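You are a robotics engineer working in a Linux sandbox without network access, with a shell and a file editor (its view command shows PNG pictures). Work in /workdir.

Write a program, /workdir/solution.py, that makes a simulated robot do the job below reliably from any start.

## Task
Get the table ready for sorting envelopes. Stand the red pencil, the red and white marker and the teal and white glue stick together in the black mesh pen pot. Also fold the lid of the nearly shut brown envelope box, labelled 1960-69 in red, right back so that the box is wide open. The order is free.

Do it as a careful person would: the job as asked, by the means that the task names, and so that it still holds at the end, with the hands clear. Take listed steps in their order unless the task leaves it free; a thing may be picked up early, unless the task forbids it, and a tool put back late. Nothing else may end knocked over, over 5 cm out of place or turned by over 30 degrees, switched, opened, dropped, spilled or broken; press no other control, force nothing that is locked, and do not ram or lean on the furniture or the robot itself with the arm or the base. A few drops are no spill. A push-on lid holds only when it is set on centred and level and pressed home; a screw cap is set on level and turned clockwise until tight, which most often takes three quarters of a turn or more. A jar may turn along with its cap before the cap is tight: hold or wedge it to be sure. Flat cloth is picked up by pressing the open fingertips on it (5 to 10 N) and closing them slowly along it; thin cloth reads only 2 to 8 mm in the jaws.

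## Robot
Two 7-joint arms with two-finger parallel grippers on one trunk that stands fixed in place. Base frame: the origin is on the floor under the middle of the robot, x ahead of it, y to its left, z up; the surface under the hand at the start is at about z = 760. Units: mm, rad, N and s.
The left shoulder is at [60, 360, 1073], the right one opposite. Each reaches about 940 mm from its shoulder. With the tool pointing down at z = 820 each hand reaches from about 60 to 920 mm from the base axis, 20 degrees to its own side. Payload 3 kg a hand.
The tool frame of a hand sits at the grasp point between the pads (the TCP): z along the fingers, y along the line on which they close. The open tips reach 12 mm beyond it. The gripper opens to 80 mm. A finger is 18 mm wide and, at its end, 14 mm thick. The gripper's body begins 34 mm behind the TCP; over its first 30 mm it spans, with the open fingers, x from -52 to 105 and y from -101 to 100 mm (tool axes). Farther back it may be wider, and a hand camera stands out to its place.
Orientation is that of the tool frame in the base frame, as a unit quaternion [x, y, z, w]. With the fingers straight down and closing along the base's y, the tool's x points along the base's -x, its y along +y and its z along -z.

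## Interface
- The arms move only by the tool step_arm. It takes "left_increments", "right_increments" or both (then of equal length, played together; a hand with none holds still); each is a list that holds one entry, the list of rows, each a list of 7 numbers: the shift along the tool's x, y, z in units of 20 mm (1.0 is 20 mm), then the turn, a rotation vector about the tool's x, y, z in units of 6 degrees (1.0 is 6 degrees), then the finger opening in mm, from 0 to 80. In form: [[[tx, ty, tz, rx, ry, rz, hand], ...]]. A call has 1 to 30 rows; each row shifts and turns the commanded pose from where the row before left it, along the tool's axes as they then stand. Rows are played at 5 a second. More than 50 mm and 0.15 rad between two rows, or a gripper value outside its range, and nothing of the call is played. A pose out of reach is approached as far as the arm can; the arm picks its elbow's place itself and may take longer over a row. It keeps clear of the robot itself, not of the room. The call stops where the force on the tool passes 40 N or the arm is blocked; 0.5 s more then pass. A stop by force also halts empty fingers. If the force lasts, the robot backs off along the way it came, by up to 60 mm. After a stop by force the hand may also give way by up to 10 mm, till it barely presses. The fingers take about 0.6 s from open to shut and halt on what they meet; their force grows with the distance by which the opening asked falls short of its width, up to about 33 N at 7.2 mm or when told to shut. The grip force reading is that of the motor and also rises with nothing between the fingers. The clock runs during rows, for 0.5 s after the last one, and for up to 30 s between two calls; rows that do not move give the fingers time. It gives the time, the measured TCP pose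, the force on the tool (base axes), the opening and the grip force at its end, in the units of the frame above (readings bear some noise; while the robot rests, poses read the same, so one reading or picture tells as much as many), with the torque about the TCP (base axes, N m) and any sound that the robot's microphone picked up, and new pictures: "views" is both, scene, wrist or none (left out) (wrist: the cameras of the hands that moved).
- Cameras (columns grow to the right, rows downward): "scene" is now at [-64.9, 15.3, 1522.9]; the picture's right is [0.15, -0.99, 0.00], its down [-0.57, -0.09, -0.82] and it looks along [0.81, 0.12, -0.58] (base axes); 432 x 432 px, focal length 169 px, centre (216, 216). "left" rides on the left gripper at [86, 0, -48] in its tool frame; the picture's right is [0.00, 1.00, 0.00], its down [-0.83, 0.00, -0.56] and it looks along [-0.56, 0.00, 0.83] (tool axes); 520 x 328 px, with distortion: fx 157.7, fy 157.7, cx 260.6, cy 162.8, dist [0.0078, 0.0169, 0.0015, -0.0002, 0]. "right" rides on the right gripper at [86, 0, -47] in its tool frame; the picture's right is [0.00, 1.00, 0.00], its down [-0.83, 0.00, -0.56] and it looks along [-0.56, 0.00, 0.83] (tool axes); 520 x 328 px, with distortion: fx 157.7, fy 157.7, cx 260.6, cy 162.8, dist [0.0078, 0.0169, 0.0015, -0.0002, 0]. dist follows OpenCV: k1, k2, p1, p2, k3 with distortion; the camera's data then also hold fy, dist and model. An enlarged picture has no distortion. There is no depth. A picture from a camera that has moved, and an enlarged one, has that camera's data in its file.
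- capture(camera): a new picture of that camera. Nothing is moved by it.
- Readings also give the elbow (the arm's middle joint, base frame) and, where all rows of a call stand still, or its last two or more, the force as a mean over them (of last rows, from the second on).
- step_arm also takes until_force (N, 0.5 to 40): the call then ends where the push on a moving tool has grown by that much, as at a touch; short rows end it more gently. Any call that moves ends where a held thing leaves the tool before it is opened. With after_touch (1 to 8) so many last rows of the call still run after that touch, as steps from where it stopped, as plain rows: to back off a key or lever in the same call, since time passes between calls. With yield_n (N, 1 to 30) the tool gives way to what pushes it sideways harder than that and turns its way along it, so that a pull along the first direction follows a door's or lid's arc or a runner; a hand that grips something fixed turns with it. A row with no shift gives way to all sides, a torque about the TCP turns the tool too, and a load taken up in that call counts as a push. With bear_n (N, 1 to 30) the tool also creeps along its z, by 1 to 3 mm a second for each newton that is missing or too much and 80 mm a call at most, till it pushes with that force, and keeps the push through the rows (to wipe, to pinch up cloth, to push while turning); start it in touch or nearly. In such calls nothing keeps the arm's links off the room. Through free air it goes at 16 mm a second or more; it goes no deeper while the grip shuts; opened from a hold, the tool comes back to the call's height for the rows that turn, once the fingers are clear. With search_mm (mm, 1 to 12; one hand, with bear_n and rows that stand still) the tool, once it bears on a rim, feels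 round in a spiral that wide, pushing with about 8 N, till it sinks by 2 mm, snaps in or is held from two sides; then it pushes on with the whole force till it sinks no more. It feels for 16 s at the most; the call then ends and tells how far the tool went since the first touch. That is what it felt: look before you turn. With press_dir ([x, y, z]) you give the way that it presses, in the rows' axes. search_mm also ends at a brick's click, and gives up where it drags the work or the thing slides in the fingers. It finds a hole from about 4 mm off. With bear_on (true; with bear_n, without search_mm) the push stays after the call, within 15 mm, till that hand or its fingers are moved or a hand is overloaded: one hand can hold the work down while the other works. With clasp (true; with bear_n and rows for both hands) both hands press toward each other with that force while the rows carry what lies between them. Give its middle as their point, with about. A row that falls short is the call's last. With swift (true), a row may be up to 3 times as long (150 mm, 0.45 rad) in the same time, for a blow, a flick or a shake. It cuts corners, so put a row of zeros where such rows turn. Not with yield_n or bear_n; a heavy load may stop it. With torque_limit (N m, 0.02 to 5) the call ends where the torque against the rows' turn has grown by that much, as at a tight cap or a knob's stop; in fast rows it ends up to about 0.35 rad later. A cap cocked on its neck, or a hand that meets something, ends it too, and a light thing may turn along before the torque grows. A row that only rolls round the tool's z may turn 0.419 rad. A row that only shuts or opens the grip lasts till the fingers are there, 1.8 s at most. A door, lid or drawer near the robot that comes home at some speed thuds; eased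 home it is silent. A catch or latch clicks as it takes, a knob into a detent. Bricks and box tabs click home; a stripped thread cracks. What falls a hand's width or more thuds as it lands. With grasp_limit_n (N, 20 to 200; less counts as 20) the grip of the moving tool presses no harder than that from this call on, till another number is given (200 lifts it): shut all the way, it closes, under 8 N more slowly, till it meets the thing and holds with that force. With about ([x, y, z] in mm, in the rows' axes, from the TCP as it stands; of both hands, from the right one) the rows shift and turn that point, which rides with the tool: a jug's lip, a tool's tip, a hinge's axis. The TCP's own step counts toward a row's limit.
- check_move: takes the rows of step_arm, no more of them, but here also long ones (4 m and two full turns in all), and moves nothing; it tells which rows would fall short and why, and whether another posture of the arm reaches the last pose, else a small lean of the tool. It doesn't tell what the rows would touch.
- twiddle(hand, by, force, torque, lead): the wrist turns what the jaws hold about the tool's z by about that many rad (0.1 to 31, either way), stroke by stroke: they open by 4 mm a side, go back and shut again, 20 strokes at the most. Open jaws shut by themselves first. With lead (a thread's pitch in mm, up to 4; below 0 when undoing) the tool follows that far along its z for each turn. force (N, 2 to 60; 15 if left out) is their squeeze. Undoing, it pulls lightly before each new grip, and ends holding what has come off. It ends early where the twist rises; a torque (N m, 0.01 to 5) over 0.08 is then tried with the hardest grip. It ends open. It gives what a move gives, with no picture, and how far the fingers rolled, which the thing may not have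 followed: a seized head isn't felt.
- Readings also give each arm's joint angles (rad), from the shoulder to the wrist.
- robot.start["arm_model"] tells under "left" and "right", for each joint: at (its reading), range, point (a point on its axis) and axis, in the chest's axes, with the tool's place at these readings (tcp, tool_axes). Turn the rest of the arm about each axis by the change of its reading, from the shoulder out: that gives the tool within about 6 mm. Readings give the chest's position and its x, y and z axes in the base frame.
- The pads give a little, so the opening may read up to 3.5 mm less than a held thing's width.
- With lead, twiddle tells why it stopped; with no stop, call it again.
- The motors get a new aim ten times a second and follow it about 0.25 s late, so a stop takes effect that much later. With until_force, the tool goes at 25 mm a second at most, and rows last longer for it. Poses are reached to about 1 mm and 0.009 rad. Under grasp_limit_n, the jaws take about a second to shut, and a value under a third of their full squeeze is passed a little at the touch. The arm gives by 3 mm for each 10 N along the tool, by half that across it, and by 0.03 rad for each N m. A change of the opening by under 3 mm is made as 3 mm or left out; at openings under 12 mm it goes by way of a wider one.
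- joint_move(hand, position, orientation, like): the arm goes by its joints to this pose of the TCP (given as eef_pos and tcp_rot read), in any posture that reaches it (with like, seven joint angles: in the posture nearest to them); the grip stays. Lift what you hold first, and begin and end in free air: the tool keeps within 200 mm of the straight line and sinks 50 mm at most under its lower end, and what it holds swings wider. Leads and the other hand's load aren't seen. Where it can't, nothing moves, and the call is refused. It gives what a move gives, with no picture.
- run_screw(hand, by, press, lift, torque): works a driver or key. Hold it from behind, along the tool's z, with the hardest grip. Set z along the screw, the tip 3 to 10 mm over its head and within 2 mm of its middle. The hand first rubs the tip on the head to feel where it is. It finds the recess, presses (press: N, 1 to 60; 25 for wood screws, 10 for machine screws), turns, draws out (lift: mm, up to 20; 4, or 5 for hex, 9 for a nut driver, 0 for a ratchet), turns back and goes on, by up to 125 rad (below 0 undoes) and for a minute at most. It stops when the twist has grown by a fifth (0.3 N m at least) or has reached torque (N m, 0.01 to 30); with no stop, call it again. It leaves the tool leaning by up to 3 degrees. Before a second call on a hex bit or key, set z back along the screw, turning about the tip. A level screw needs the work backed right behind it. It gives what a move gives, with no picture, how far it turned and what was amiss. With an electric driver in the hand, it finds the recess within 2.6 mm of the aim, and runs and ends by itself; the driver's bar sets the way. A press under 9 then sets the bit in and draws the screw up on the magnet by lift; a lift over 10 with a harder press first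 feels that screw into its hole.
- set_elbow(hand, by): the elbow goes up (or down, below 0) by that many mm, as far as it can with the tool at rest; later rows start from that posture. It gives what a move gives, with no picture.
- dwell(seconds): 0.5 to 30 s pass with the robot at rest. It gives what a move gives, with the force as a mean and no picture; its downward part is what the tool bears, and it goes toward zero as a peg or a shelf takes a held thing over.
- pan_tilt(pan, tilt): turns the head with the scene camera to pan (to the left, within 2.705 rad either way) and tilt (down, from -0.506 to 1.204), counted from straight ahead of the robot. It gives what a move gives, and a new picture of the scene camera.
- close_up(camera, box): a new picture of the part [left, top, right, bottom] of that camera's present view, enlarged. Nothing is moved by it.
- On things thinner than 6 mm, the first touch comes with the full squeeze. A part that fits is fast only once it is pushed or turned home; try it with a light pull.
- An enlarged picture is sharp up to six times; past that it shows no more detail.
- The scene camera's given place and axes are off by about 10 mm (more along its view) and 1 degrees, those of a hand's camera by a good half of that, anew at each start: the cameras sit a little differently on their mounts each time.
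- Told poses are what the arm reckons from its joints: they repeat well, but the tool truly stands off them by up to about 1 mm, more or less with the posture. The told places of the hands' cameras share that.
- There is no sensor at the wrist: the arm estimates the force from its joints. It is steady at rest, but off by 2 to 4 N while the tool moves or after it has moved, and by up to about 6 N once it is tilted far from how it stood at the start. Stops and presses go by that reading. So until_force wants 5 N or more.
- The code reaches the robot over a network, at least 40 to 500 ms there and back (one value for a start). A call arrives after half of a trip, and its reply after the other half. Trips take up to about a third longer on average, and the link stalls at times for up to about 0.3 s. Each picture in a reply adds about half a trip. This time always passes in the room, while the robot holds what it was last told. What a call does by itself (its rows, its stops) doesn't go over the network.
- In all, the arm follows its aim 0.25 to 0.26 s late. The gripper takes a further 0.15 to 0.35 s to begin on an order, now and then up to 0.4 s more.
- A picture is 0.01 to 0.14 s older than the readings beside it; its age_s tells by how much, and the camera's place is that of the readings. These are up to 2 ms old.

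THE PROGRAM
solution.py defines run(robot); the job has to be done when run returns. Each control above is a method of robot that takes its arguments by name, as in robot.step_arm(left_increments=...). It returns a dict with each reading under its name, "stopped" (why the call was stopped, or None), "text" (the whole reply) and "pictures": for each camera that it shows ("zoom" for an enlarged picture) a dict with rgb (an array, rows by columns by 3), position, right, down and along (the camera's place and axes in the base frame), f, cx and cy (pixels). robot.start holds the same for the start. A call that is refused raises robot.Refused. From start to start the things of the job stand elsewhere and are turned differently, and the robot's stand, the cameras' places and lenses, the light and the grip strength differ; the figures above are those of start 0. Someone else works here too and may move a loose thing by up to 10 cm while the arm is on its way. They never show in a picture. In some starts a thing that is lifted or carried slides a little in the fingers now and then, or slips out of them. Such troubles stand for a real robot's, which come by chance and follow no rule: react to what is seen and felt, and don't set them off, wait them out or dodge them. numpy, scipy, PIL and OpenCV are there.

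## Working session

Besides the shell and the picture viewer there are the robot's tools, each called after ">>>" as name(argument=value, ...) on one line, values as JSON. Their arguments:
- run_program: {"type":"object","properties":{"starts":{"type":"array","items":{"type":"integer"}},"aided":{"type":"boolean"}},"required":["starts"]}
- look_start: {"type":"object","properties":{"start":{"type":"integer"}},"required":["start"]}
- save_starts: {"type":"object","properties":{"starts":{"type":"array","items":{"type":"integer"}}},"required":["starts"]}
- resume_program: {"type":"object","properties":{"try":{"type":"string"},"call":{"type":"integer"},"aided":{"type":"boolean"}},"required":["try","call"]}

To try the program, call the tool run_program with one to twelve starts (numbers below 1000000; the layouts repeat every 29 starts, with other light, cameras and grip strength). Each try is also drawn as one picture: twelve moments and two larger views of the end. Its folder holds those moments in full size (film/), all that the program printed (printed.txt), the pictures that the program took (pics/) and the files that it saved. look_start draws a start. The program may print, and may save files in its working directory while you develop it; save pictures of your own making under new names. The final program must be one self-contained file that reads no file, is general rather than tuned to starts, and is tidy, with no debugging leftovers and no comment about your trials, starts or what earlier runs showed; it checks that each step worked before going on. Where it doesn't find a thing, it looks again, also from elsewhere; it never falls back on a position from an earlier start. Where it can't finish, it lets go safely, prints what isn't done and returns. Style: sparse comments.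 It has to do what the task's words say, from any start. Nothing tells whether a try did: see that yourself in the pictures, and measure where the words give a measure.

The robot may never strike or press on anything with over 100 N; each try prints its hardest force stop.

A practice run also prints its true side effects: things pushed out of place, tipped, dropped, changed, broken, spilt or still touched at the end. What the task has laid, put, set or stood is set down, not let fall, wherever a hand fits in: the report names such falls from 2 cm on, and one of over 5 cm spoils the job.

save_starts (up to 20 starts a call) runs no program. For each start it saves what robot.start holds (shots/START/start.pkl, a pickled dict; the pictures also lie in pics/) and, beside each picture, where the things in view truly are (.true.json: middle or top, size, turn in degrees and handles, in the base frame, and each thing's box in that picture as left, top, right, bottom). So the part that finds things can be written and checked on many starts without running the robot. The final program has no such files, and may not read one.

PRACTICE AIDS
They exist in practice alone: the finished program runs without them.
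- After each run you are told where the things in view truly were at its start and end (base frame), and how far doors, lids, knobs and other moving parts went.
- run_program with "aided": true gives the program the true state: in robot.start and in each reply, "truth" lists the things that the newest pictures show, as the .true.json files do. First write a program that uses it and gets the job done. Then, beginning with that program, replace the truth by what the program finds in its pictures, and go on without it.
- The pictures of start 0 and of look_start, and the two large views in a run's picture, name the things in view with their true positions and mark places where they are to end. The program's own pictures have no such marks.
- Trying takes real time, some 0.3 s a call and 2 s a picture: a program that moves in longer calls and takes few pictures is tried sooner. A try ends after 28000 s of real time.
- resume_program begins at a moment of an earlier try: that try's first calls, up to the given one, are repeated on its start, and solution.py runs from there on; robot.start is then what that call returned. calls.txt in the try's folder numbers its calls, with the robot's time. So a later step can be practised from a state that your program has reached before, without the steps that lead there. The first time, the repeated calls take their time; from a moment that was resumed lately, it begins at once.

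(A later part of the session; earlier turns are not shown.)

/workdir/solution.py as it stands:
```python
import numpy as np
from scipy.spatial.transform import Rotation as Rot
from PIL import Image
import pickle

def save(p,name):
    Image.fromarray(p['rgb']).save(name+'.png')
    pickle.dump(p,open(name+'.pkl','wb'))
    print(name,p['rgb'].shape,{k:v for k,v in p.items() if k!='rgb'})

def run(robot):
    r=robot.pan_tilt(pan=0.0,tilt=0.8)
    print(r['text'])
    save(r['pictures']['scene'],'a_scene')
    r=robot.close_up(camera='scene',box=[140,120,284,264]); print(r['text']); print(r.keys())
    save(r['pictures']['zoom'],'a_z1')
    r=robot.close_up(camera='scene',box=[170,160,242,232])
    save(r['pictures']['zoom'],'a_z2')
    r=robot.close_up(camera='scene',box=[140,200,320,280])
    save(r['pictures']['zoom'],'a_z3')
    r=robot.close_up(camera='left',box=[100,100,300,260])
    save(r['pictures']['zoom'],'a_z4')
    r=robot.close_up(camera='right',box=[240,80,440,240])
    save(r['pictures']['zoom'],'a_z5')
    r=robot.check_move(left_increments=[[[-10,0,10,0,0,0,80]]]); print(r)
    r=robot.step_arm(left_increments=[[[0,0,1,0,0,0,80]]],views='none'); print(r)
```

>>> run_program(starts=[0], aided=true)

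```text
start 0: the program ran to its end; ended at 3 s after 8 calls; force stops 0; side effects: none; picture: runs/004_start0/film.png
truly, at the start (base frame, mm): glue stick middle [501.0, 443.0, 808.0], turned -95.0 degrees; pen pot middle [446.0, -254.0, 809.0], turned -67.0 degrees; marker pen middle [446.0, -26.0, 769.0], turned 79.0 degrees; pencil middle [419.0, 183.0, 764.0], turned 53.0 degrees; sixties envelope box lid middle [839.0, 85.0, 907.0], turned to 18.2 degrees (shut 0.0, open 178.0); first-day cover stack middle [695.0, -88.0, 820.0], turned -88.0 degrees; first-day cover stack middle [706.0, -88.0, 820.0], turned -88.0 degrees; first-day cover stack middle [721.0, -87.0, 820.0], turned -88.0 degrees; first-day cover stack middle [736.0, -87.0, 820.0], turned -88.0 degrees; first-day cover stack middle [749.0, -86.0, 820.0], turned -88.0 degrees; first-day cover stack middle [761.0, -86.0, 820.0], turned -88.0 degrees; first-day cover stack middle [775.0, -86.0, 820.0], turned -88.0 degrees; first-day cover stack middle [788.0, -85.0, 820.0], turned -88.0 degrees; first-day cover middle [795.0, -85.0, 821.0], turned -88.0 degrees; first-day cover stack middle [802.0, -85.0, 820.0], turned -88.0 degrees
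truly, at the end (base frame, mm): glue stick middle [501.0, 443.0, 808.0], turned -95.0 degrees; pen pot middle [446.0, -254.0, 809.0], turned -67.0 degrees; marker pen middle [446.0, -26.0, 769.0], turned 79.0 degrees; pencil middle [419.0, 183.0, 764.0], turned 53.0 degrees; sixties envelope box lid middle [839.0, 85.0, 907.0], turned to 18.2 degrees (shut 0.0, open 178.0); first-day cover stack middle [695.0, -88.0, 820.0], turned -88.0 degrees; first-day cover stack middle [706.0, -88.0, 820.0], turned -88.0 degrees; first-day cover stack middle [721.0, -87.0, 820.0], turned -88.0 degrees; first-day cover stack middle [736.0, -87.0, 820.0], turned -88.0 degrees; first-day cover stack middle [749.0, -86.0, 820.0], turned -88.0 degrees; first-day cover stack middle [761.0, -86.0, 820.0], turned -88.0 degrees; first-day cover stack middle [775.0, -86.0, 820.0], turned -88.0 degrees; first-day cover stack middle [788.0, -85.0, 820.0], turned -88.0 degrees; first-day cover middle [795.0, -85.0, 821.0], turned -88.0 degrees; first-day cover stack middle [802.0, -85.0, 820.0], turned -88.0 degrees
truly, parts that move: sixties envelope box lid turns from 0 (shut) to 178 (open) degrees: 18.2 at the start, 18.2 to 18.2 on the way, 18.2 at the end
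 tool's z of": [4.538, -2.094], 'chest position': [-0.2, -0.0, 1073.0], 'chest axes': [[1.0, 0.0, 0.0001], [0.0, 1.0, 0.0], [-0.0001, 0.0, 1.0]], 'head pan, tilt': [0.0, 0.799], 'truth': [{'name': 'glue stick', 'centre': [501.0, 443.0, 808.0], 'size': [25.0, 24.0, 97.0], 'yaw': -95.0, 'tilt': 0, 'foot_top_z': [760.0, 857.0]}, {'name': 'pen pot', 'centre': [446.0, -254.0, 809.0], 'size': [80.0, 80.0, 98.0], 'yaw': -67.0, 'tilt': 0, 'foot_top_z': [760.0, 858.0]}, {'name': 'marker pen', 'centre': [446.0, -26.0, 769.0], 'size': [135.0, 20.0, 18.0], 'yaw': 79.0, 'tilt': 0, 'foot_top_z': [760.0, 778.0]}, {'name': 'pencil', 'centre': [419.0, 183.0, 764.0], 'size': [172.0, 8.0, 8.0], 'yaw': 53.0, 'tilt': 0, 'foot_top_z': [760.0, 768.0]}, {'name': 'sixties envelope box lid', 'centre': [839.0, 85.0, 907.0], 'handles': [[848.0, 1.0, 895.0]], 'moves': 'turns', 'axis': [-1.0, 0.0, 0.0], 'pivot': [849.0, 194.0, 883.0], 'now': 18.2, 'shut_open': [0.0, 178.0]}, {'name': 'first-day cover stack', 'centre': [695.0, -88.0, 820.0], 'size': [164.0, 11.0, 114.0], 'yaw': -88.0, 'tilt': 0, 'foot_top_z': [763.0, 877.0]}, {'name': 'first-day cover stack', 'centre': [706.0, -88.0, 820.0], 'size': [164.0, 12.0, 114.0], 'yaw': -88.0, 'tilt': 0, 'foot_top_z': [763.0, 877.0]}, {'name': 'first-day cover stack', 'centre': [721.0, -87.0, 820.0], 'size': [164.0, 16.0, 114.0], 'yaw': -88.0, 'tilt': 0, 'foot_top_z': [763.0, 877.0]}, {'name': 'first-day cover stack', 'centre': [736.0, -87.0, 820.0], 'size': [164.0, 14.0, 114.0], 'yaw': -88.0, 'tilt': 0, 'foot_top_z': [763.0, 877.0]}, {'name': 'first-day cover stack', 'centre': [749.0, -86.0, 820.0], 'size': [164.0, 11.0, 114.0], 'yaw': -88.0, 'tilt': 0, 'foot_top_z': [763.0, 877.0]}, {'name': 'first-day cover stack', 'centre': [761.0, -86.0, 820.0], 'size': [164.0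, 13.0, 114.0], 'yaw': -88.0, 'tilt': 0, 'foot_top_z': [763.0, 877.0]}, {'name': 'first-day cover stack', 'centre': [775.0, -86.0, 820.0], 'size': [164.0, 14.0, 114.0], 'yaw': -88.0, 'tilt': 0, 'foot_top_z': [763.0, 877.0]}, {'name': 'first-day cover stack', 'centre': [788.0, -85.0, 820.0], 'size': [164.0, 11.0, 114.0], 'yaw': -88.0, 'tilt': 0, 'foot_top_z': [763.0, 877.0]}, {'name': 'first-day cover', 'centre': [795.0, -85.0, 821.0], 'size': [164.0, 2.0, 117.0], 'yaw': -88.0, 'tilt': 0, 'foot_top_z': [763.0, 880.0]}, {'name': 'first-day cover stack', 'centre': [802.0, -85.0, 820.0], 'size': [164.0, 14.0, 115.0], 'yaw': -88.0, 'tilt': 0, 'foot_top_z': [763.0, 878.0]}], 'pictures': {}}
```

```bash
cd /workdir && ls -R runs/004_start0 | head -60; cut -c1-900 runs/004_start0/printed.txt; cat runs/004_start0/calls.txt
```

```text
runs/004_start0:
a_scene.pkl
a_scene.png
a_z1.pkl
a_z1.png
a_z2.pkl
a_z2.png
a_z3.pkl
a_z3.png
a_z4.pkl
a_z4.png
a_z5.pkl
a_z5.png
calls.txt
film
film.png
pics
printed.txt
solution.py

runs/004_start0/film:
00_0s.png
01_0s.png
02_0s.png
03_1s.png
04_1s.png
05_1s.png
06_1s.png
07_1s.png
08_1s.png
09_3s.png
10_3s.png
11_3s.png

runs/004_start0/pics:
000_left.json
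000_left.png
000_right.json
000_right.png
000_scene.json
000_scene.png
001_scene.json
001_scene.png
002_zoom.json
002_zoom.png
003_zoom.json
003_zoom.png
004_zoom.json
004_zoom.png
005_zoom.json
005_zoom.png
006_zoom.json
006_zoom.png
time_s: 1.2
left_eef_pos: [508.9, 373.9, 1287.3]
left_tcp_rot: [-0.002, 1.0, -0.002, 0.0]
left_wrist_force: [0.0, 0.2, 0.0]
left_torque: [-0.03, 0.02, -0.02]
left_finger_gap: 80.0
left_gripper_force: 0.0
left_joint angles: [0.009, -0.316, -0.033, 1.852, -0.007, 1.606, -0.021]
left_elbow: [40.1, 362.9, 1399.0]
right_eef_pos: [606.4, -144.4, 1217.1]
right_tcp_rot: [0.0, 1.0, 0.0, 0.0]
right_wrist_force: [0.3, -0.2, -0.1]
right_torque: [0.0, 0.02, -0.01]
right_finger_gap: 80.0
right_gripper_force: 0.1
right_joint angles: [0.297, 0.086, 0.084, 1.587, -0.007, 1.47, 0.38]
right_elbow: [162.0, -322.2, 1381.0]
chest position: [-0.1, -0.0, 1073.0]
chest axes: [[1.0, 0.0, 0.0], [0.0, 1.0, 0.0], [0.0, 0.0, 1.0]]
head pan, tilt: [0.0, 0.799]
a_scene (432, 432, 3) {'position': array([-7.2800e+01, -1.0000e-01,  1.5052e+03]), 'right': array([-7.e-04, -1.e+00,  0.e+00]), 'down': array([-7.165e-01,  5.000e-04, -6.976e-01]), 'along': array([ 6.976e-01, -5.000e-04, -7.165e-01]), 'f': 168.9, 'cx': 216.0, 'cy': 216.0, 'age_s': 0.031}
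3.00 times; it has an f, cx and cy of its own
dict_keys(['stopped', 'text', '3.00 times; it has an f, cx and cy of its own', 'truth', 'pictures'])
a_z1 (432, 432, 3) {'position': array([-7.2800e+01, -1.0000e-01,  1.5052e+03]), 'right': array([-8.e-04, -1.e+00,  0.e+00]), 'down': array([-7.165e-01,  6.000e-04, -6.975e-01]), 'along': array([ 6.975e-01, -6.000e-04, -7.165e-01]), 'f': 506.8, 'cx': 228.0, 'cy': 288.0, 'age_s': 0.048}
a_z2 (432, 432, 3) {'position': array([-7.2800e+01, -1.0000e-01,  1.5052e+03]), 'right': array([-8.e-04, -1.e+00,  0.e+00]), 'down': array([-7.165e-01,  6.000e-04, -6.975e-01]), 'along': array([ 6.975e-01, -6.000e-04, -7.165e-01]), 'f': 1013.7, 'cx': 276.0, 'cy': 336.0, 'age_s': 0.045}
a_z3 (432, 432, 3) {'position': array([-7.2800e+01, -1.0000e-01,  1.5052e+03]), 'right': array([-8.e-04, -1.e+00,  0.e+00]), 'down': array([-7.165e-01,  6.000e-04, -6.975e-01]), 'along': array([ 6.975e-01, -6.000e-04, -7.165e-01]), 'f': 405.5, 'cx': 182.4, 'cy': 158.4, 'age_s': 0.042}
a_z4 (327, 520, 3) {'position': array([ 422.6,  373.7, 1334.4]), 'right': array([-0.0034,  1.    , -0.0025]), 'down': array([0.8268, 0.0042, 0.5624]), 'along': array([ 5.624e-01, -1.000e-04, -8.268e-01]), 'f': 324.7, 'cx': 380.6, 'cy': 129.1, 'age_s': 0.047}
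a_z5 (327, 520, 3) {'position': array([ 520.5, -144. , 1263.5]), 'right': array([-2.e-04,  1.e+00, -1.e-04]), 'down': array([8.266e-01, 2.000e-04, 5.629e-01]), 'along': array([ 0.5629, -0.    , -0.8266]), 'f': 323.8, 'cx': 102.9, 'cy': 169.7, 'age_s': 0.037}
{'stopped': None, 'text': 'every row is in reach', 'every row is in reach': '', 'truth': [{'name': 'glue stick', 'centre': [501.0, 443.0, 808.0], 'size': [25.0, 24.0, 97.0], 'yaw': -95.0, 'tilt': 0, 'foot_top_z': [760.0, 857.0]}, {'name': 'pen pot', 'centre': [446.0, -254.0, 809.0], 'size': [80.0, 80.0, 98.0], 'yaw': -67.0, 'tilt': 0, 'foot_top_z': [760.0, 858.0]}, {'name': 'marker pen', 'centre': [446.0, -26.0, 769.0], 'size': [135.0, 20.0, 18.0], 'yaw': 79.0, 'tilt': 0, 'foot_top_z': [760.0, 778.0]}, {'name': 'pencil', 'centre': [419.0, 183.0, 764.0], 'size': [172.0, 8.0, 8.0], 'yaw': 53.0, 'tilt': 0, 'foot_top_z': [760.0, 768.0]}, {'name': 'sixties envelope box lid', 'centre': [839.0, 85.0, 907.0], 'handles': [[848.0, 1.0, 895.0]], 'moves': 'turns', 'axis': [-1.0, 0.0, 0.0], 'pivot': [849.0, 194.0, 883.0], 'now': 18.2, 'shut_open': [0.0, 178.0]}, {'name': 'first-day cover stack', 'cen
{'stopped': None, 'text': "time_s: 3.4\nleft_eef_pos: [508.5, 373.8, 1267.1]\nleft_tcp_rot: [-0.002, 1.0, -0.002, -0.001]\nleft_wrist_force: [-0.7, 0.9, -0.6]\nleft_torque: [0.0, 0.01, -0.06]\nleft_finger_gap: 80.0\nleft_gripper_force: 0.0\nleft_joint angles: [0.007, -0.33, -0.031, 1.918, -0.007, 1.553, -0.019]\nleft_elbow: [36.0, 363.1, 1399.0]\nright_eef_pos: [606.3, -144.4, 1217.1]\nright_tcp_rot: [0.0, 1.0, 0.0, 0.0]\nright_wrist_force: [0.3, -0.1, 0.0]\nright_torque: [0.0, 0.03, -0.01]\nright_finger_gap: 80.0\nright_gripper_force: 0.1\nright_joint angles: [0.297, 0.086, 0.084, 1.587, -0.007, 1.47, 0.38]\nright_elbow: [162.0, -322.2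, 1381.0]\nleft joints allow a turn about the tool's z of: [4.538, -2.094]\nchest position: [-0.2, -0.0, 1073.0]\nchest axes: [[1.0, 0.0, 0.0001], [0.0, 1.0, 0.0], [-0.0001, 0.0, 1.0]]\nhead pan, tilt: [0.0, 0.799]", 'time_s': 3.4, 'left_eef_pos': [508.5, 
1 1.2 s pan_tilt
2 1.4 s close_up
3 1.7 s close_up
4 1.9 s close_up
5 2.1 s close_up
6 2.4 s close_up
7 2.6 s check_move
8 3.4 s step_arm
```

View /workdir/runs/004_start0/film.png

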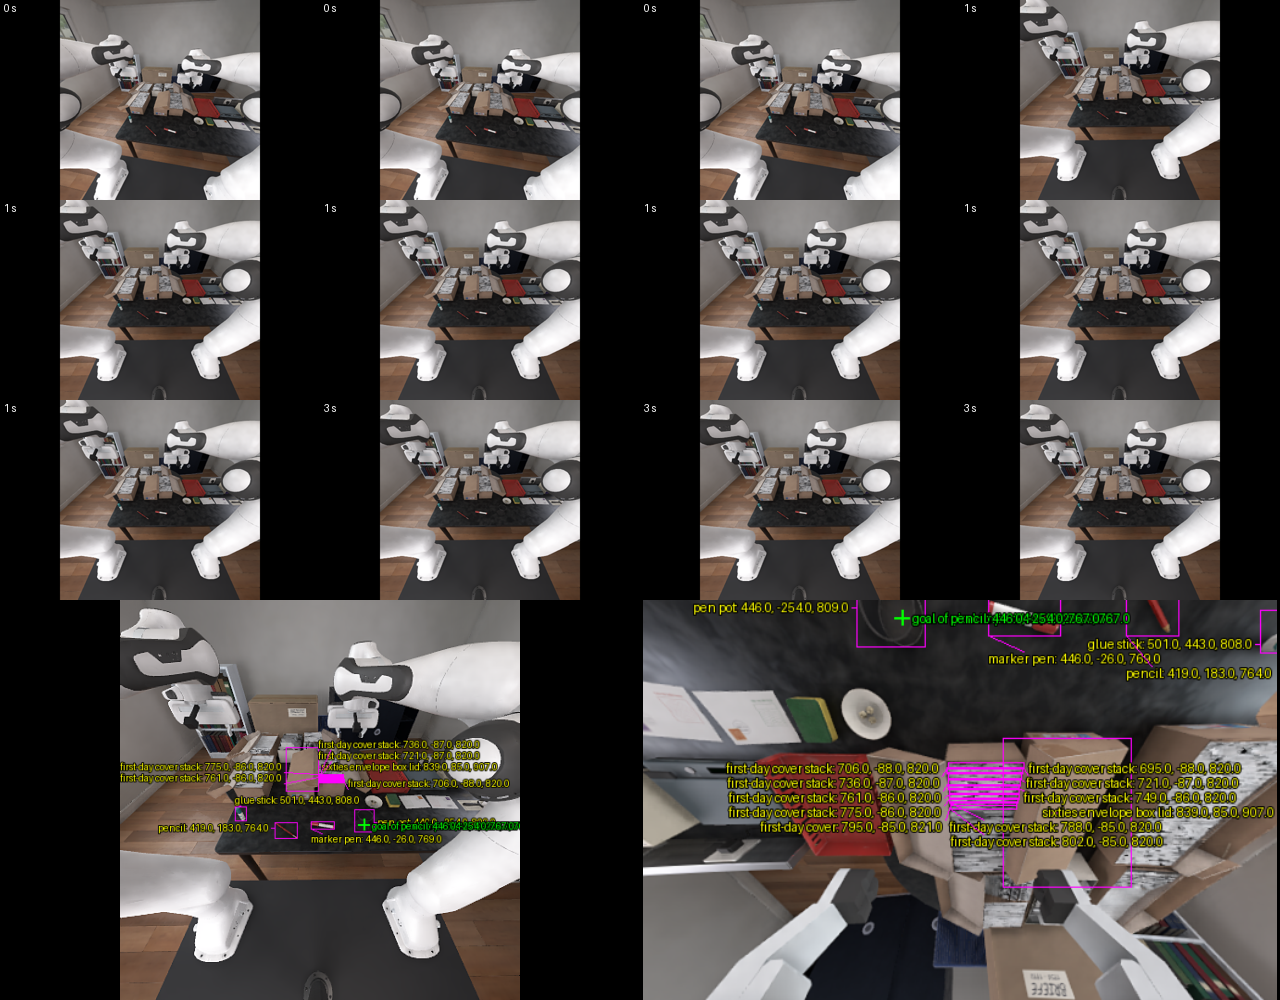

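```bash
cd /workdir && cat > tools/mont.py <<'EOF'
import sys
from PIL import Image, ImageDraw
# usage: mont.py out cols scale files...
out,cols,sc=sys.argv[1],int(sys.argv[2]),float(sys.argv[3])
fs=sys.argv[4:]
ims=[Image.open(f).convert('RGB') for f in fs]
ims=[im.resize((int(im.width*sc),int(im.height*sc)),Image.LANCZOS) for im in ims]
w=max(i.width for i in ims);h=max(i.height for i in ims)
rows=(len(ims)+cols-1)//cols
W=Image.new('RGB',(w*cols,h*rows))
d=ImageDraw.Draw(W)
for i,im in enumerate(ims):
    W.paste(im,(w*(i%cols),h*(i//cols)))
    p=fs[i].split('/')
    d.text((w*(i%cols)+3,h*(i//cols)+2),(p[1] if len(p)>2 else '')+' '+p[-1],fill=(255,255,0))
W.save(out)
EOF
python3 tools/mont.py view/m.png 2 1.8 runs/004_start0/a_z{2,3,4,5}.png
```

```text
(no output)
```

View /workdir/view/m.png

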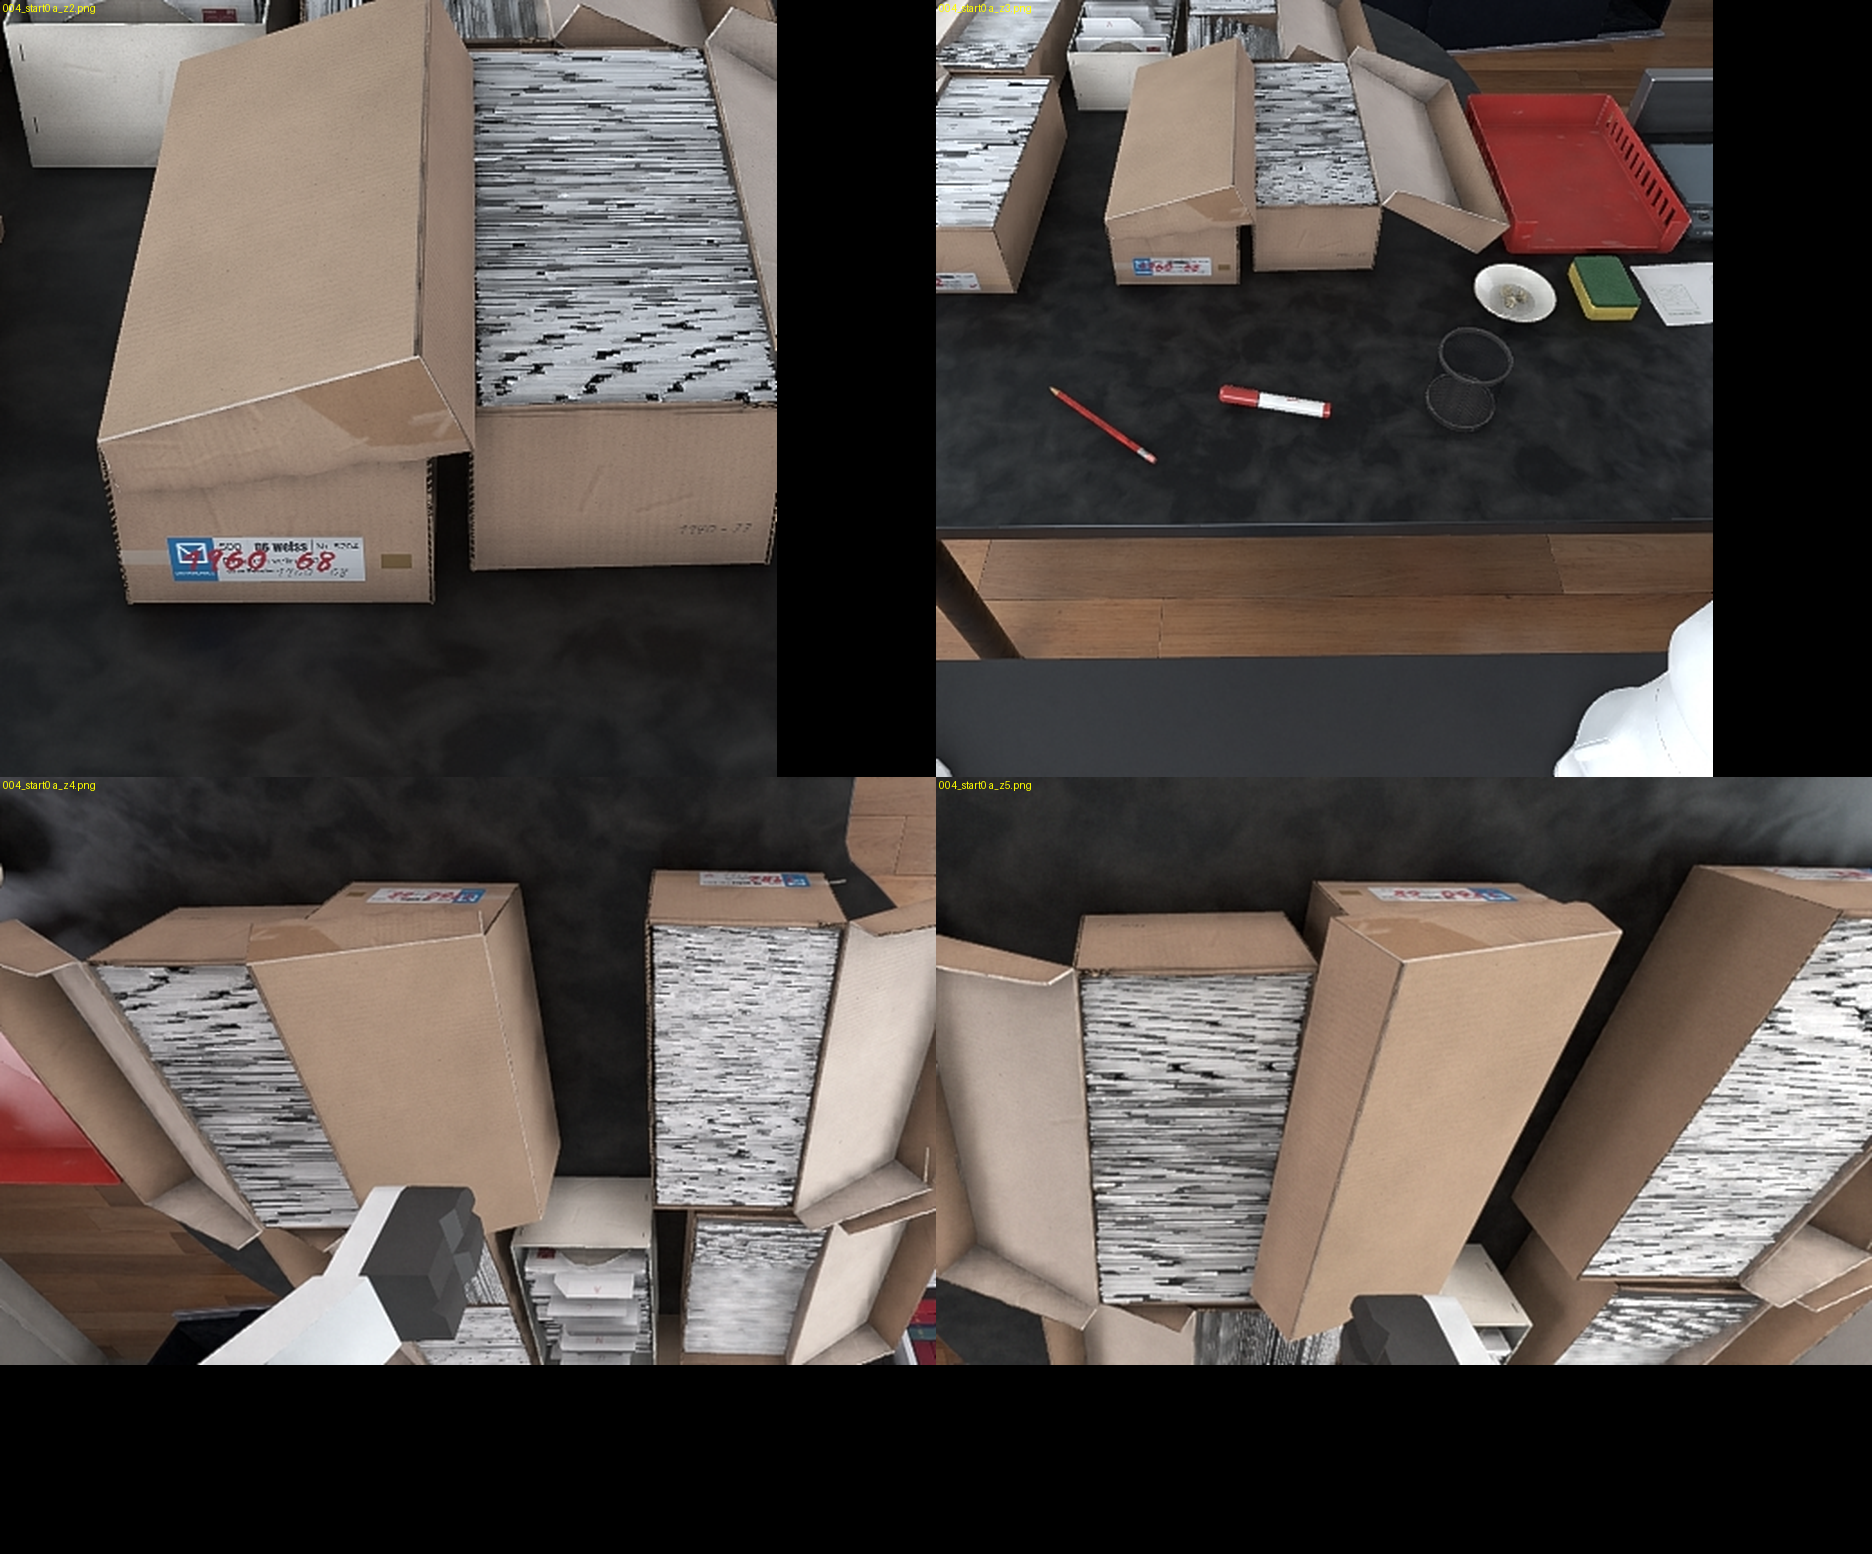

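```bash
cd /workdir && mkdir -p src && cat > src/base0.py <<'EOF'
import numpy as np, pickle, cv2
from scipy.spatial.transform import Rotation as Rot
from PIL import Image

X, Y, Z = np.eye(3)
def unit(v):
    v=np.asarray(v,float); return v/np.linalg.norm(v)
def frame(z,x):
    z=unit(z); x=unit(np.asarray(x,float)-np.dot(x,z)*z)
    return np.column_stack([x,np.cross(z,x),z])
def turn(axis,a):
    return Rot.from_rotvec(unit(axis)*a).as_matrix()
DOWN=frame(-Z,-X)

class Bot:
    def __init__(s,robot):
        s.robot=robot; s.r=dict(robot.start); s.open={'left':80.,'right':80.}; s.n=0
    def upd(s,r):
        s.r.update(r); return r
    def pose(s,h):
        return np.array(s.r[h+'_eef_pos'],float),Rot.from_quat(s.r[h+'_tcp_rot']).as_matrix()
    def rows(s,h,way,mm=40,rad=0.12,start=None):
        p,R=start or s.pose(h); out=[]
        for p1,R1 in way:
            p1=np.asarray(p1,float)
            w=Rot.from_matrix(R.T@R1).as_rotvec()
            n=max(1,int(np.ceil(max(np.linalg.norm(p1-p)/mm,np.linalg.norm(w)/rad))))
            d=(p1-p)/n; dR=Rot.from_rotvec(w/n).as_matrix()
            for i in range(n):
                out.append([*(R.T@d/20),*(np.degrees(w/n)/6),s.open[h]]); R=R@dR
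            p=p1
        return [[float(v) for v in r] for r in out]
    def move(s,h,way,mm=40,rad=0.12,**kw):
        rows=s.rows(h,way,mm,rad)
        for i in range(0,len(rows),30):
            r=s.upd(s.robot.step_arm(**{h+'_increments':[rows[i:i+30]]},views='none',**kw))
            if r['stopped']:
                print('stopped',r['stopped']); break
        p,R=s.pose(h)
        print(h,'at',p,'err',np.round(p-way[-1][0],1),round(np.degrees(Rot.from_matrix(R.T@way[-1][1]).magnitude()),1),'F',s.r[h+'_wrist_force'],'q',s.r[h+'_joint angles'],'gap',s.r[h+'_finger_gap'])
        return r
    def grip(s,h,o,n=1,**kw):
        s.open[h]=o
        r=s.upd(s.robot.step_arm(**{h+'_increments':[[[0,0,0,0,0,0,o]]*n]},views='none',**kw))
        print('grip',o,r[h+'_finger_gap'],r[h+'_gripper_force'])
        return r
    def save(s,p,name,r=None):
        Image.fromarray(p['rgb']).save(name+'.png')
        p=dict(p); p['state']={k:v for k,v in s.r.items() if k not in('pictures','text')}
        if r is not None and 'truth' in r: p['truth']=r['truth']
        pickle.dump(p,open(name+'.pkl','wb'))
    def shot(s,cam,name,box=None):
        if box is None:
            r=s.robot.capture(camera=cam); p=r['pictures'][cam]
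        else:
            r=s.robot.close_up(camera=cam,box=[float(b) for b in box]); p=r['pictures']['zoom']
        s.save(p,name,r); return p
def truth(r,name):
    for t in r.get('truth',[]):
        if t['name']==name: return t
EOF
cat > src/e1.py <<'EOF'
def look_from(c,t,up=Z):
    # tool pose which puts the camera at c looking at t
    a=unit(np.subtract(t,c)); d=unit(-up+np.dot(up,a)*a)
    Rc=np.column_stack([np.cross(d,a),d,a])
    Rt=np.column_stack([[0,1,0],[-0.8266,0,-0.5628],[-0.5628,0,0.8266]])
    R=Rc@Rt.T
    u,_,v=np.linalg.svd(R); R=u@v
    return np.asarray(c)-R@np.array([86,0,-47.5]),R

def run(robot):
    b=Bot(robot)
    # look at the left hand from the head
    b.move('left',[([420,60,1150],turn(Z,np.pi/2)@DOWN)])
    r=b.upd(robot.pan_tilt(pan=0.12,tilt=0.55))
    b.shot('scene','h0',[156,150,276,270])
    b.move('left',[([420,60,1150],DOWN)])
    b.shot('scene','h1',[156,150,276,270])
    b.move('left',[([420,60,1150],turn(Y,-1.0)@DOWN)])
    b.shot('scene','h2',[156,150,276,270])
    b.move('left',[([420,360,1150],DOWN)])
    # box corner from the right hand
    for i,(c,t) in enumerate([([500,-60,1000],[660,40,900]),([500,60,920],[660,60,890]),([560,-140,960],[700,10,900]),([600,0,1150],[750,90,900])]):
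        b.move('right',[look_from(c,t,up=-X if i==3 else -Z)])
        b.shot('right',f'c{i}')
        b.shot('right',f'cz{i}',[130,82,390,246])
EOF
cat src/base0.py src/e1.py > solution.py
```

```text
(no output)
```

>>> run_program(starts=[0])

```text
start 0: the program ran to its end; ended at 26 s after 20 calls; force stops 0; side effects: none; picture: runs/005_start0/film.png
truly, at the start (base frame, mm): glue stick middle [501.0, 443.0, 808.0], turned -95.0 degrees; pen pot middle [446.0, -254.0, 809.0], turned -67.0 degrees; marker pen middle [446.0, -26.0, 769.0], turned 79.0 degrees; pencil middle [419.0, 183.0, 764.0], turned 53.0 degrees; sixties envelope box lid middle [839.0, 85.0, 907.0], turned to 18.2 degrees (shut 0.0, open 178.0); first-day cover stack middle [695.0, -88.0, 820.0], turned -88.0 degrees; first-day cover stack middle [706.0, -88.0, 820.0], turned -88.0 degrees; first-day cover stack middle [721.0, -87.0, 820.0], turned -88.0 degrees; first-day cover stack middle [736.0, -87.0, 820.0], turned -88.0 degrees; first-day cover stack middle [749.0, -86.0, 820.0], turned -88.0 degrees; first-day cover stack middle [761.0, -86.0, 820.0], turned -88.0 degrees; first-day cover stack middle [775.0, -86.0, 820.0], turned -88.0 degrees; first-day cover stack middle [788.0, -85.0, 820.0], turned -88.0 degrees; first-day cover middle [795.0, -85.0, 821.0], turned -88.0 degrees; first-day cover stack middle [802.0, -85.0, 820.0], turned -88.0 degrees
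truly, at the end (base frame, mm): glue stick middle [501.0, 443.0, 808.0], turned -95.0 degrees; pen pot middle [446.0, -254.0, 809.0], turned -67.0 degrees; marker pen middle [446.0, -26.0, 769.0], turned 79.0 degrees; pencil middle [419.0, 183.0, 764.0], turned 53.0 degrees; sixties envelope box lid middle [839.0, 85.0, 907.0], turned to 18.2 degrees (shut 0.0, open 178.0); first-day cover stack middle [695.0, -88.0, 820.0], turned -88.0 degrees; first-day cover stack middle [706.0, -88.0, 820.0], turned -88.0 degrees; first-day cover stack middle [721.0, -87.0, 820.0], turned -88.0 degrees; first-day cover stack middle [736.0, -87.0, 820.0], turned -88.0 degrees; first-day cover stack middle [749.0, -86.0, 820.0], turned -88.0 degrees; first-day cover stack middle [761.0, -86.0, 820.0], turned -88.0 degrees; first-day cover stack middle [775.0, -86.0, 820.0], turned -88.0 degrees; first-day cover stack middle [788.0, -85.0, 820.0], turned -88.0 degrees; first-day cover middle [795.0, -85.0, 821.0], turned -88.0 degrees; first-day cover stack middle [802.0, -85.0, 820.0], turned -88.0 degrees; first-day cover stack middle [815.0, -85.0, 821.0], turned -88.0 degrees
truly, parts that move: sixties envelope box lid turns from 0 (shut) to 178 (open) degrees: 18.2 at the start, 18.2 to 18.2 on the way, 18.2 at the end
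left at [ 419.9   60.3 1149.5] err [-0.1  0.3 -0.5] 0.4 F [-0.8, 1.0, -0.8] q [-0.04, -0.365, 0.648, 2.168, 0.223, 1.281, 2.08] gap 80.0
left at [ 420.6   59.4 1149.2] err [ 0.6 -0.6 -0.8] 0.3 F [0.1, 0.4, -2.9] q [0.202, -0.316, 0.438, 2.173, 0.141, 1.258, 0.574] gap 80.0
left at [ 419.8   60.3 1150.9] err [-0.2  0.3  0.9] 0.6 F [-1.3, 1.3, -2.4] q [-0.105, -0.838, 0.86, 2.719, -0.288, 0.258, 1.068] gap 80.0
left at [ 421.3  360.4 1149.2] err [ 1.3  0.4 -0.8] 0.5 F [-1.8, -0.3, 0.3] q [0.202, -0.637, -0.169, 2.461, -0.094, 1.312, 0.086] gap 80.0
right at [583.5  -7.6 997.8] err [ 0.2  0.3 -0.3] 0.2 F [0.6, 1.5, -1.1] q [0.403, 0.183, 0.18, 2.224, -0.157, 0.253, 0.154] gap 80.0
right at [594.7  60.1 947.9] err [0.4 0.1 0.5] 0.4 F [0.2, 0.7, -0.6] q [1.121, 0.445, -0.482, 1.99, -1.14, 0.328, 1.772] gap 80.0
right at [625.1 -68.3 977.8] err [-0.8  1.1 -0.2] 0.4 F [1.6, 1.4, -2.3] q [-0.609, 0.513, 0.983, 2.22, -0.852, 0.049, 0.199] gap 80.0
right at [ 681.3   16.6 1100. ] err [-0.4 -1.9  1.3] 0.4 F [0.0, 2.4, -0.4] q [-0.208, 0.74, 1.004, 1.314, -0.291, 1.236, 0.67] gap 80.0
```

```bash
cd /workdir && python3 tools/mont.py view/m.png 3 1.2 runs/005_start0/h{0,1,2}.png runs/005_start0/cz{0,1,2,3}.png runs/005_start0/c{0,3}.png
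```

```text
(no output)
```

View /workdir/view/m.png

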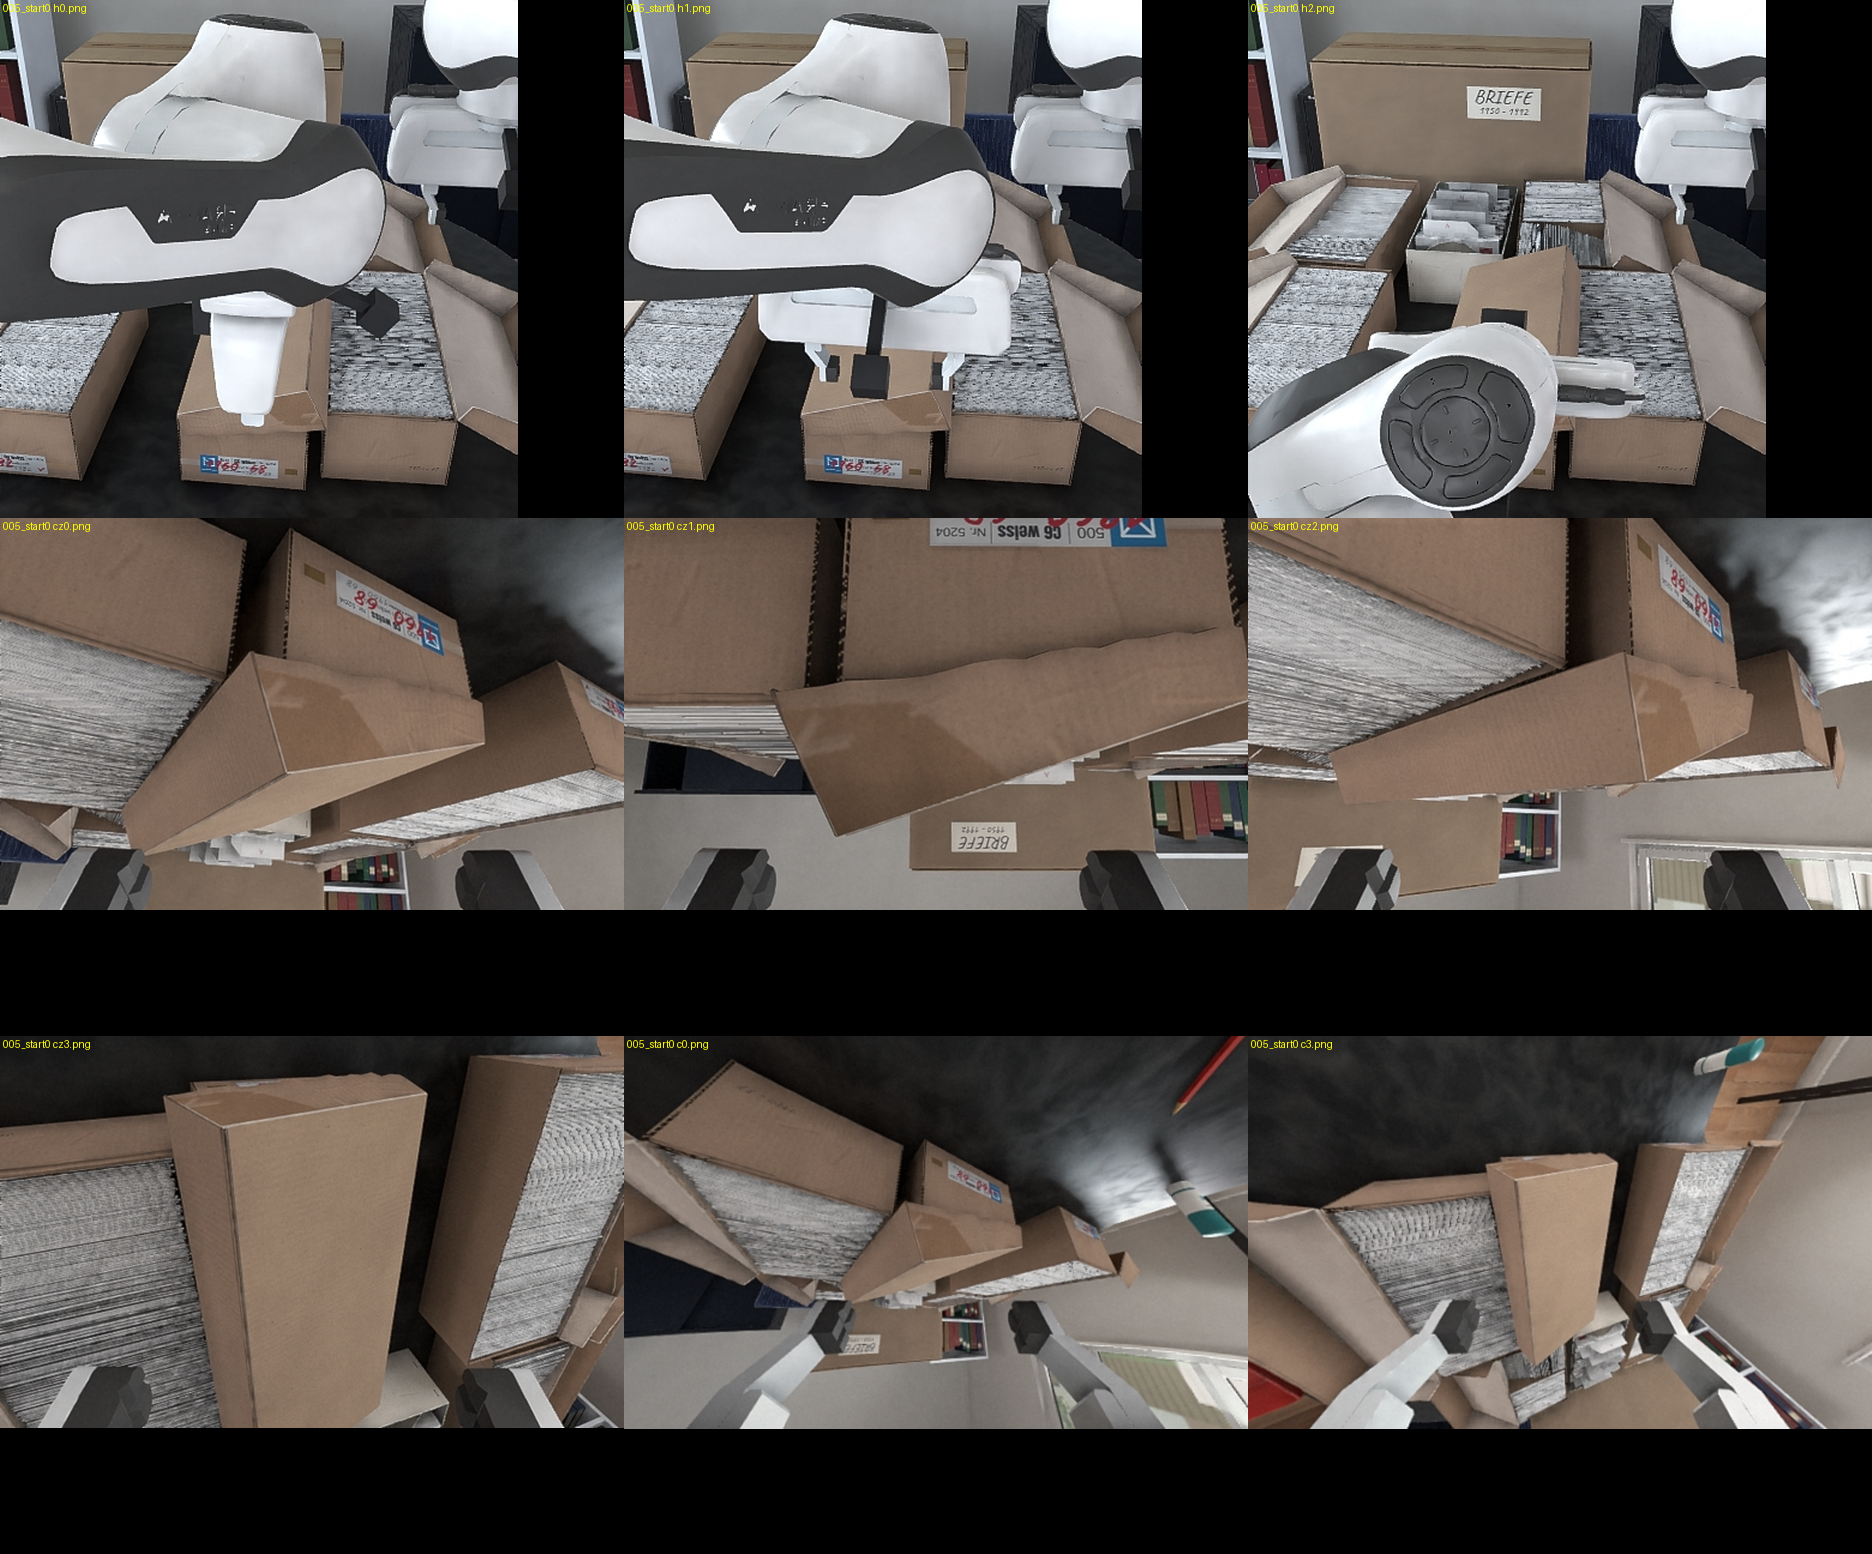

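```bash
cd /workdir && cat > tools/geo.py <<'EOF'
import numpy as np,pickle
def load(f): return pickle.load(open(f,'rb'))
def ray(p,u,v):
    d=p['along']+p['right']*(u-p['cx'])/p['f']+p['down']*(v-p['cy'])/p['f']
    return p['position'],d/np.linalg.norm(d)
def tri(obs):
    A=np.zeros((3,3));b=np.zeros(3)
    rs=[ray(*o) for o in obs]
    for c,d in rs:
        M=np.eye(3)-np.outer(d,d);A+=M;b+=M@c
    x=np.linalg.solve(A,b)
    return x.round(1),[round(float(np.linalg.norm(np.cross(x-c,d))),1) for c,d in rs]
def atz(p,u,v,z):
    c,d=ray(p,u,v); return (c+d*(z-c[2])/d[2]).round(1)
EOF
cd tools && python3 -c "
from geo import *
P=[load(f'../runs/005_start0/cz{i}.pkl') for i in range(4)]
print('A',tri([(P[0],240,212.5),(P[1],177.5,264.2),(P[2],333.3,218.3),(P[3],186.7,76.7)]))
print('B',tri([(P[0],210.8,111.7),(P[1],123.3,143.3),(P[2],314.2,112.5),(P[3],135.8,50.8)]))
print('C',tri([(P[0],403.3,187.5),(P[2],417.5,177.5),(P[3],355.8,47.5)]))
print('E',tri([(P[0],119,279),(P[2],78.3,237.5)]))
print('D',atz(P[0],242.5,7.5,760))
print('nb top-left front',tri([(P[0],226/1.2,(678-518)/1.2),(P[2],(1563-1248)/1.2,(666-518)/1.2)]))
print('nb bottom',atz(P[0],245/1.2,(541-518)/1.2,760))
print('left box top right front',tri([(P[0],588/1.2,(766-518)/1.2),(P[3],561/1.2,(1069-1036)/1.2),(P[2],(1803-1248)/1.2,(750-518)/1.2)]))
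print('left box bottom right front',atz(P[0],556/1.2,(661-518)/1.2,760),atz(P[3],472/1.2,(1056-1036)/1.2,760),atz(P[3],420/1.2,(1314-1036)/1.2,760))
"

```

```text
A (array([653. ,  22.5, 939.6]), [0.5, 1.2, 0.3, 0.8])
B (array([644.8,  -4.5, 884.5]), [1.0, 1.2, 0.9, 1.2])
C (array([653.8, 189.7, 885.6]), [0.6, 0.6, 0.2])
E (array([1092.3,   33.4,  931. ]), [5.1, 5.1])
D [655.8  20.1 760. ]
nb top-left front (array([683.1,  -3.9, 879.8]), [0.7, 0.7])
nb bottom [683.5  -2.7 760. ]
left box top right front (array([643.1, 328.6, 882.1]), [2.6, 1.8, 0.8])
left box bottom right front [644.2 338.8 760. ] [642.  335.4 760. ] [1035.   330.3  760. ]
```

```bash
cd /workdir && cat > src/e2.py <<'EOF'
def run(robot):
    b=Bot(robot)
    L=truth(robot.start,'sixties envelope box lid')
    piv=np.array(L['pivot']); xf=piv[0]-196
    def at(th,r,n,x):
        t=np.radians(th)
        return np.array([x,piv[1]-r*np.cos(t)+n*np.sin(t),piv[2]+r*np.sin(t)+n*np.cos(t)])
    def ang(name):
        r=robot.capture(camera='scene'); b.save(r['pictures']['scene'],name)
        print(name,'lid',truth(r,'sixties envelope box lid')['now'])
    b.upd(robot.pan_tilt(pan=0.0,tilt=0.7))
    b.move('right',[([450,-400,1200],DOWN)])
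    pit=np.radians(30)
    R=frame([np.cos(pit),0,-np.sin(pit)],Z)
    R0=frame([np.cos(pit),0,-np.sin(pit)],-Z)
    b.grip('left',0)
    p=at(18.2,183,-84,xf+2)
    print(p)
    R=turn(Z,-0.5)@R0
    b.move('left',[(p+[-60,0,200],R)])
    b.move('left',[(p+[-60,0,60],R)])
    b.shot('left','l0')
    b.move('left',[(p+[-30,0,17],R),(p,R)],mm=10,until_force=8)
    b.shot('left','l1'); ang('s1')
    for th0,th1 in [(18.2,40),(40,70),(70,95)]:
        b.move('left',[(at(t,183,-84,xf+2),R) for t in np.linspace(th0,th1,8)[1:]],mm=12)
        ang(f's{th1}')
        b.move('left',[(at(t,183,-84,xf+2),R) for t in (th1-5,th1-10)],mm=12)
        robot.dwell(seconds=2)
        ang(f's{th1}b')
EOF
cat src/base0.py src/e2.py > solution.py
```

```text
(no output)
```

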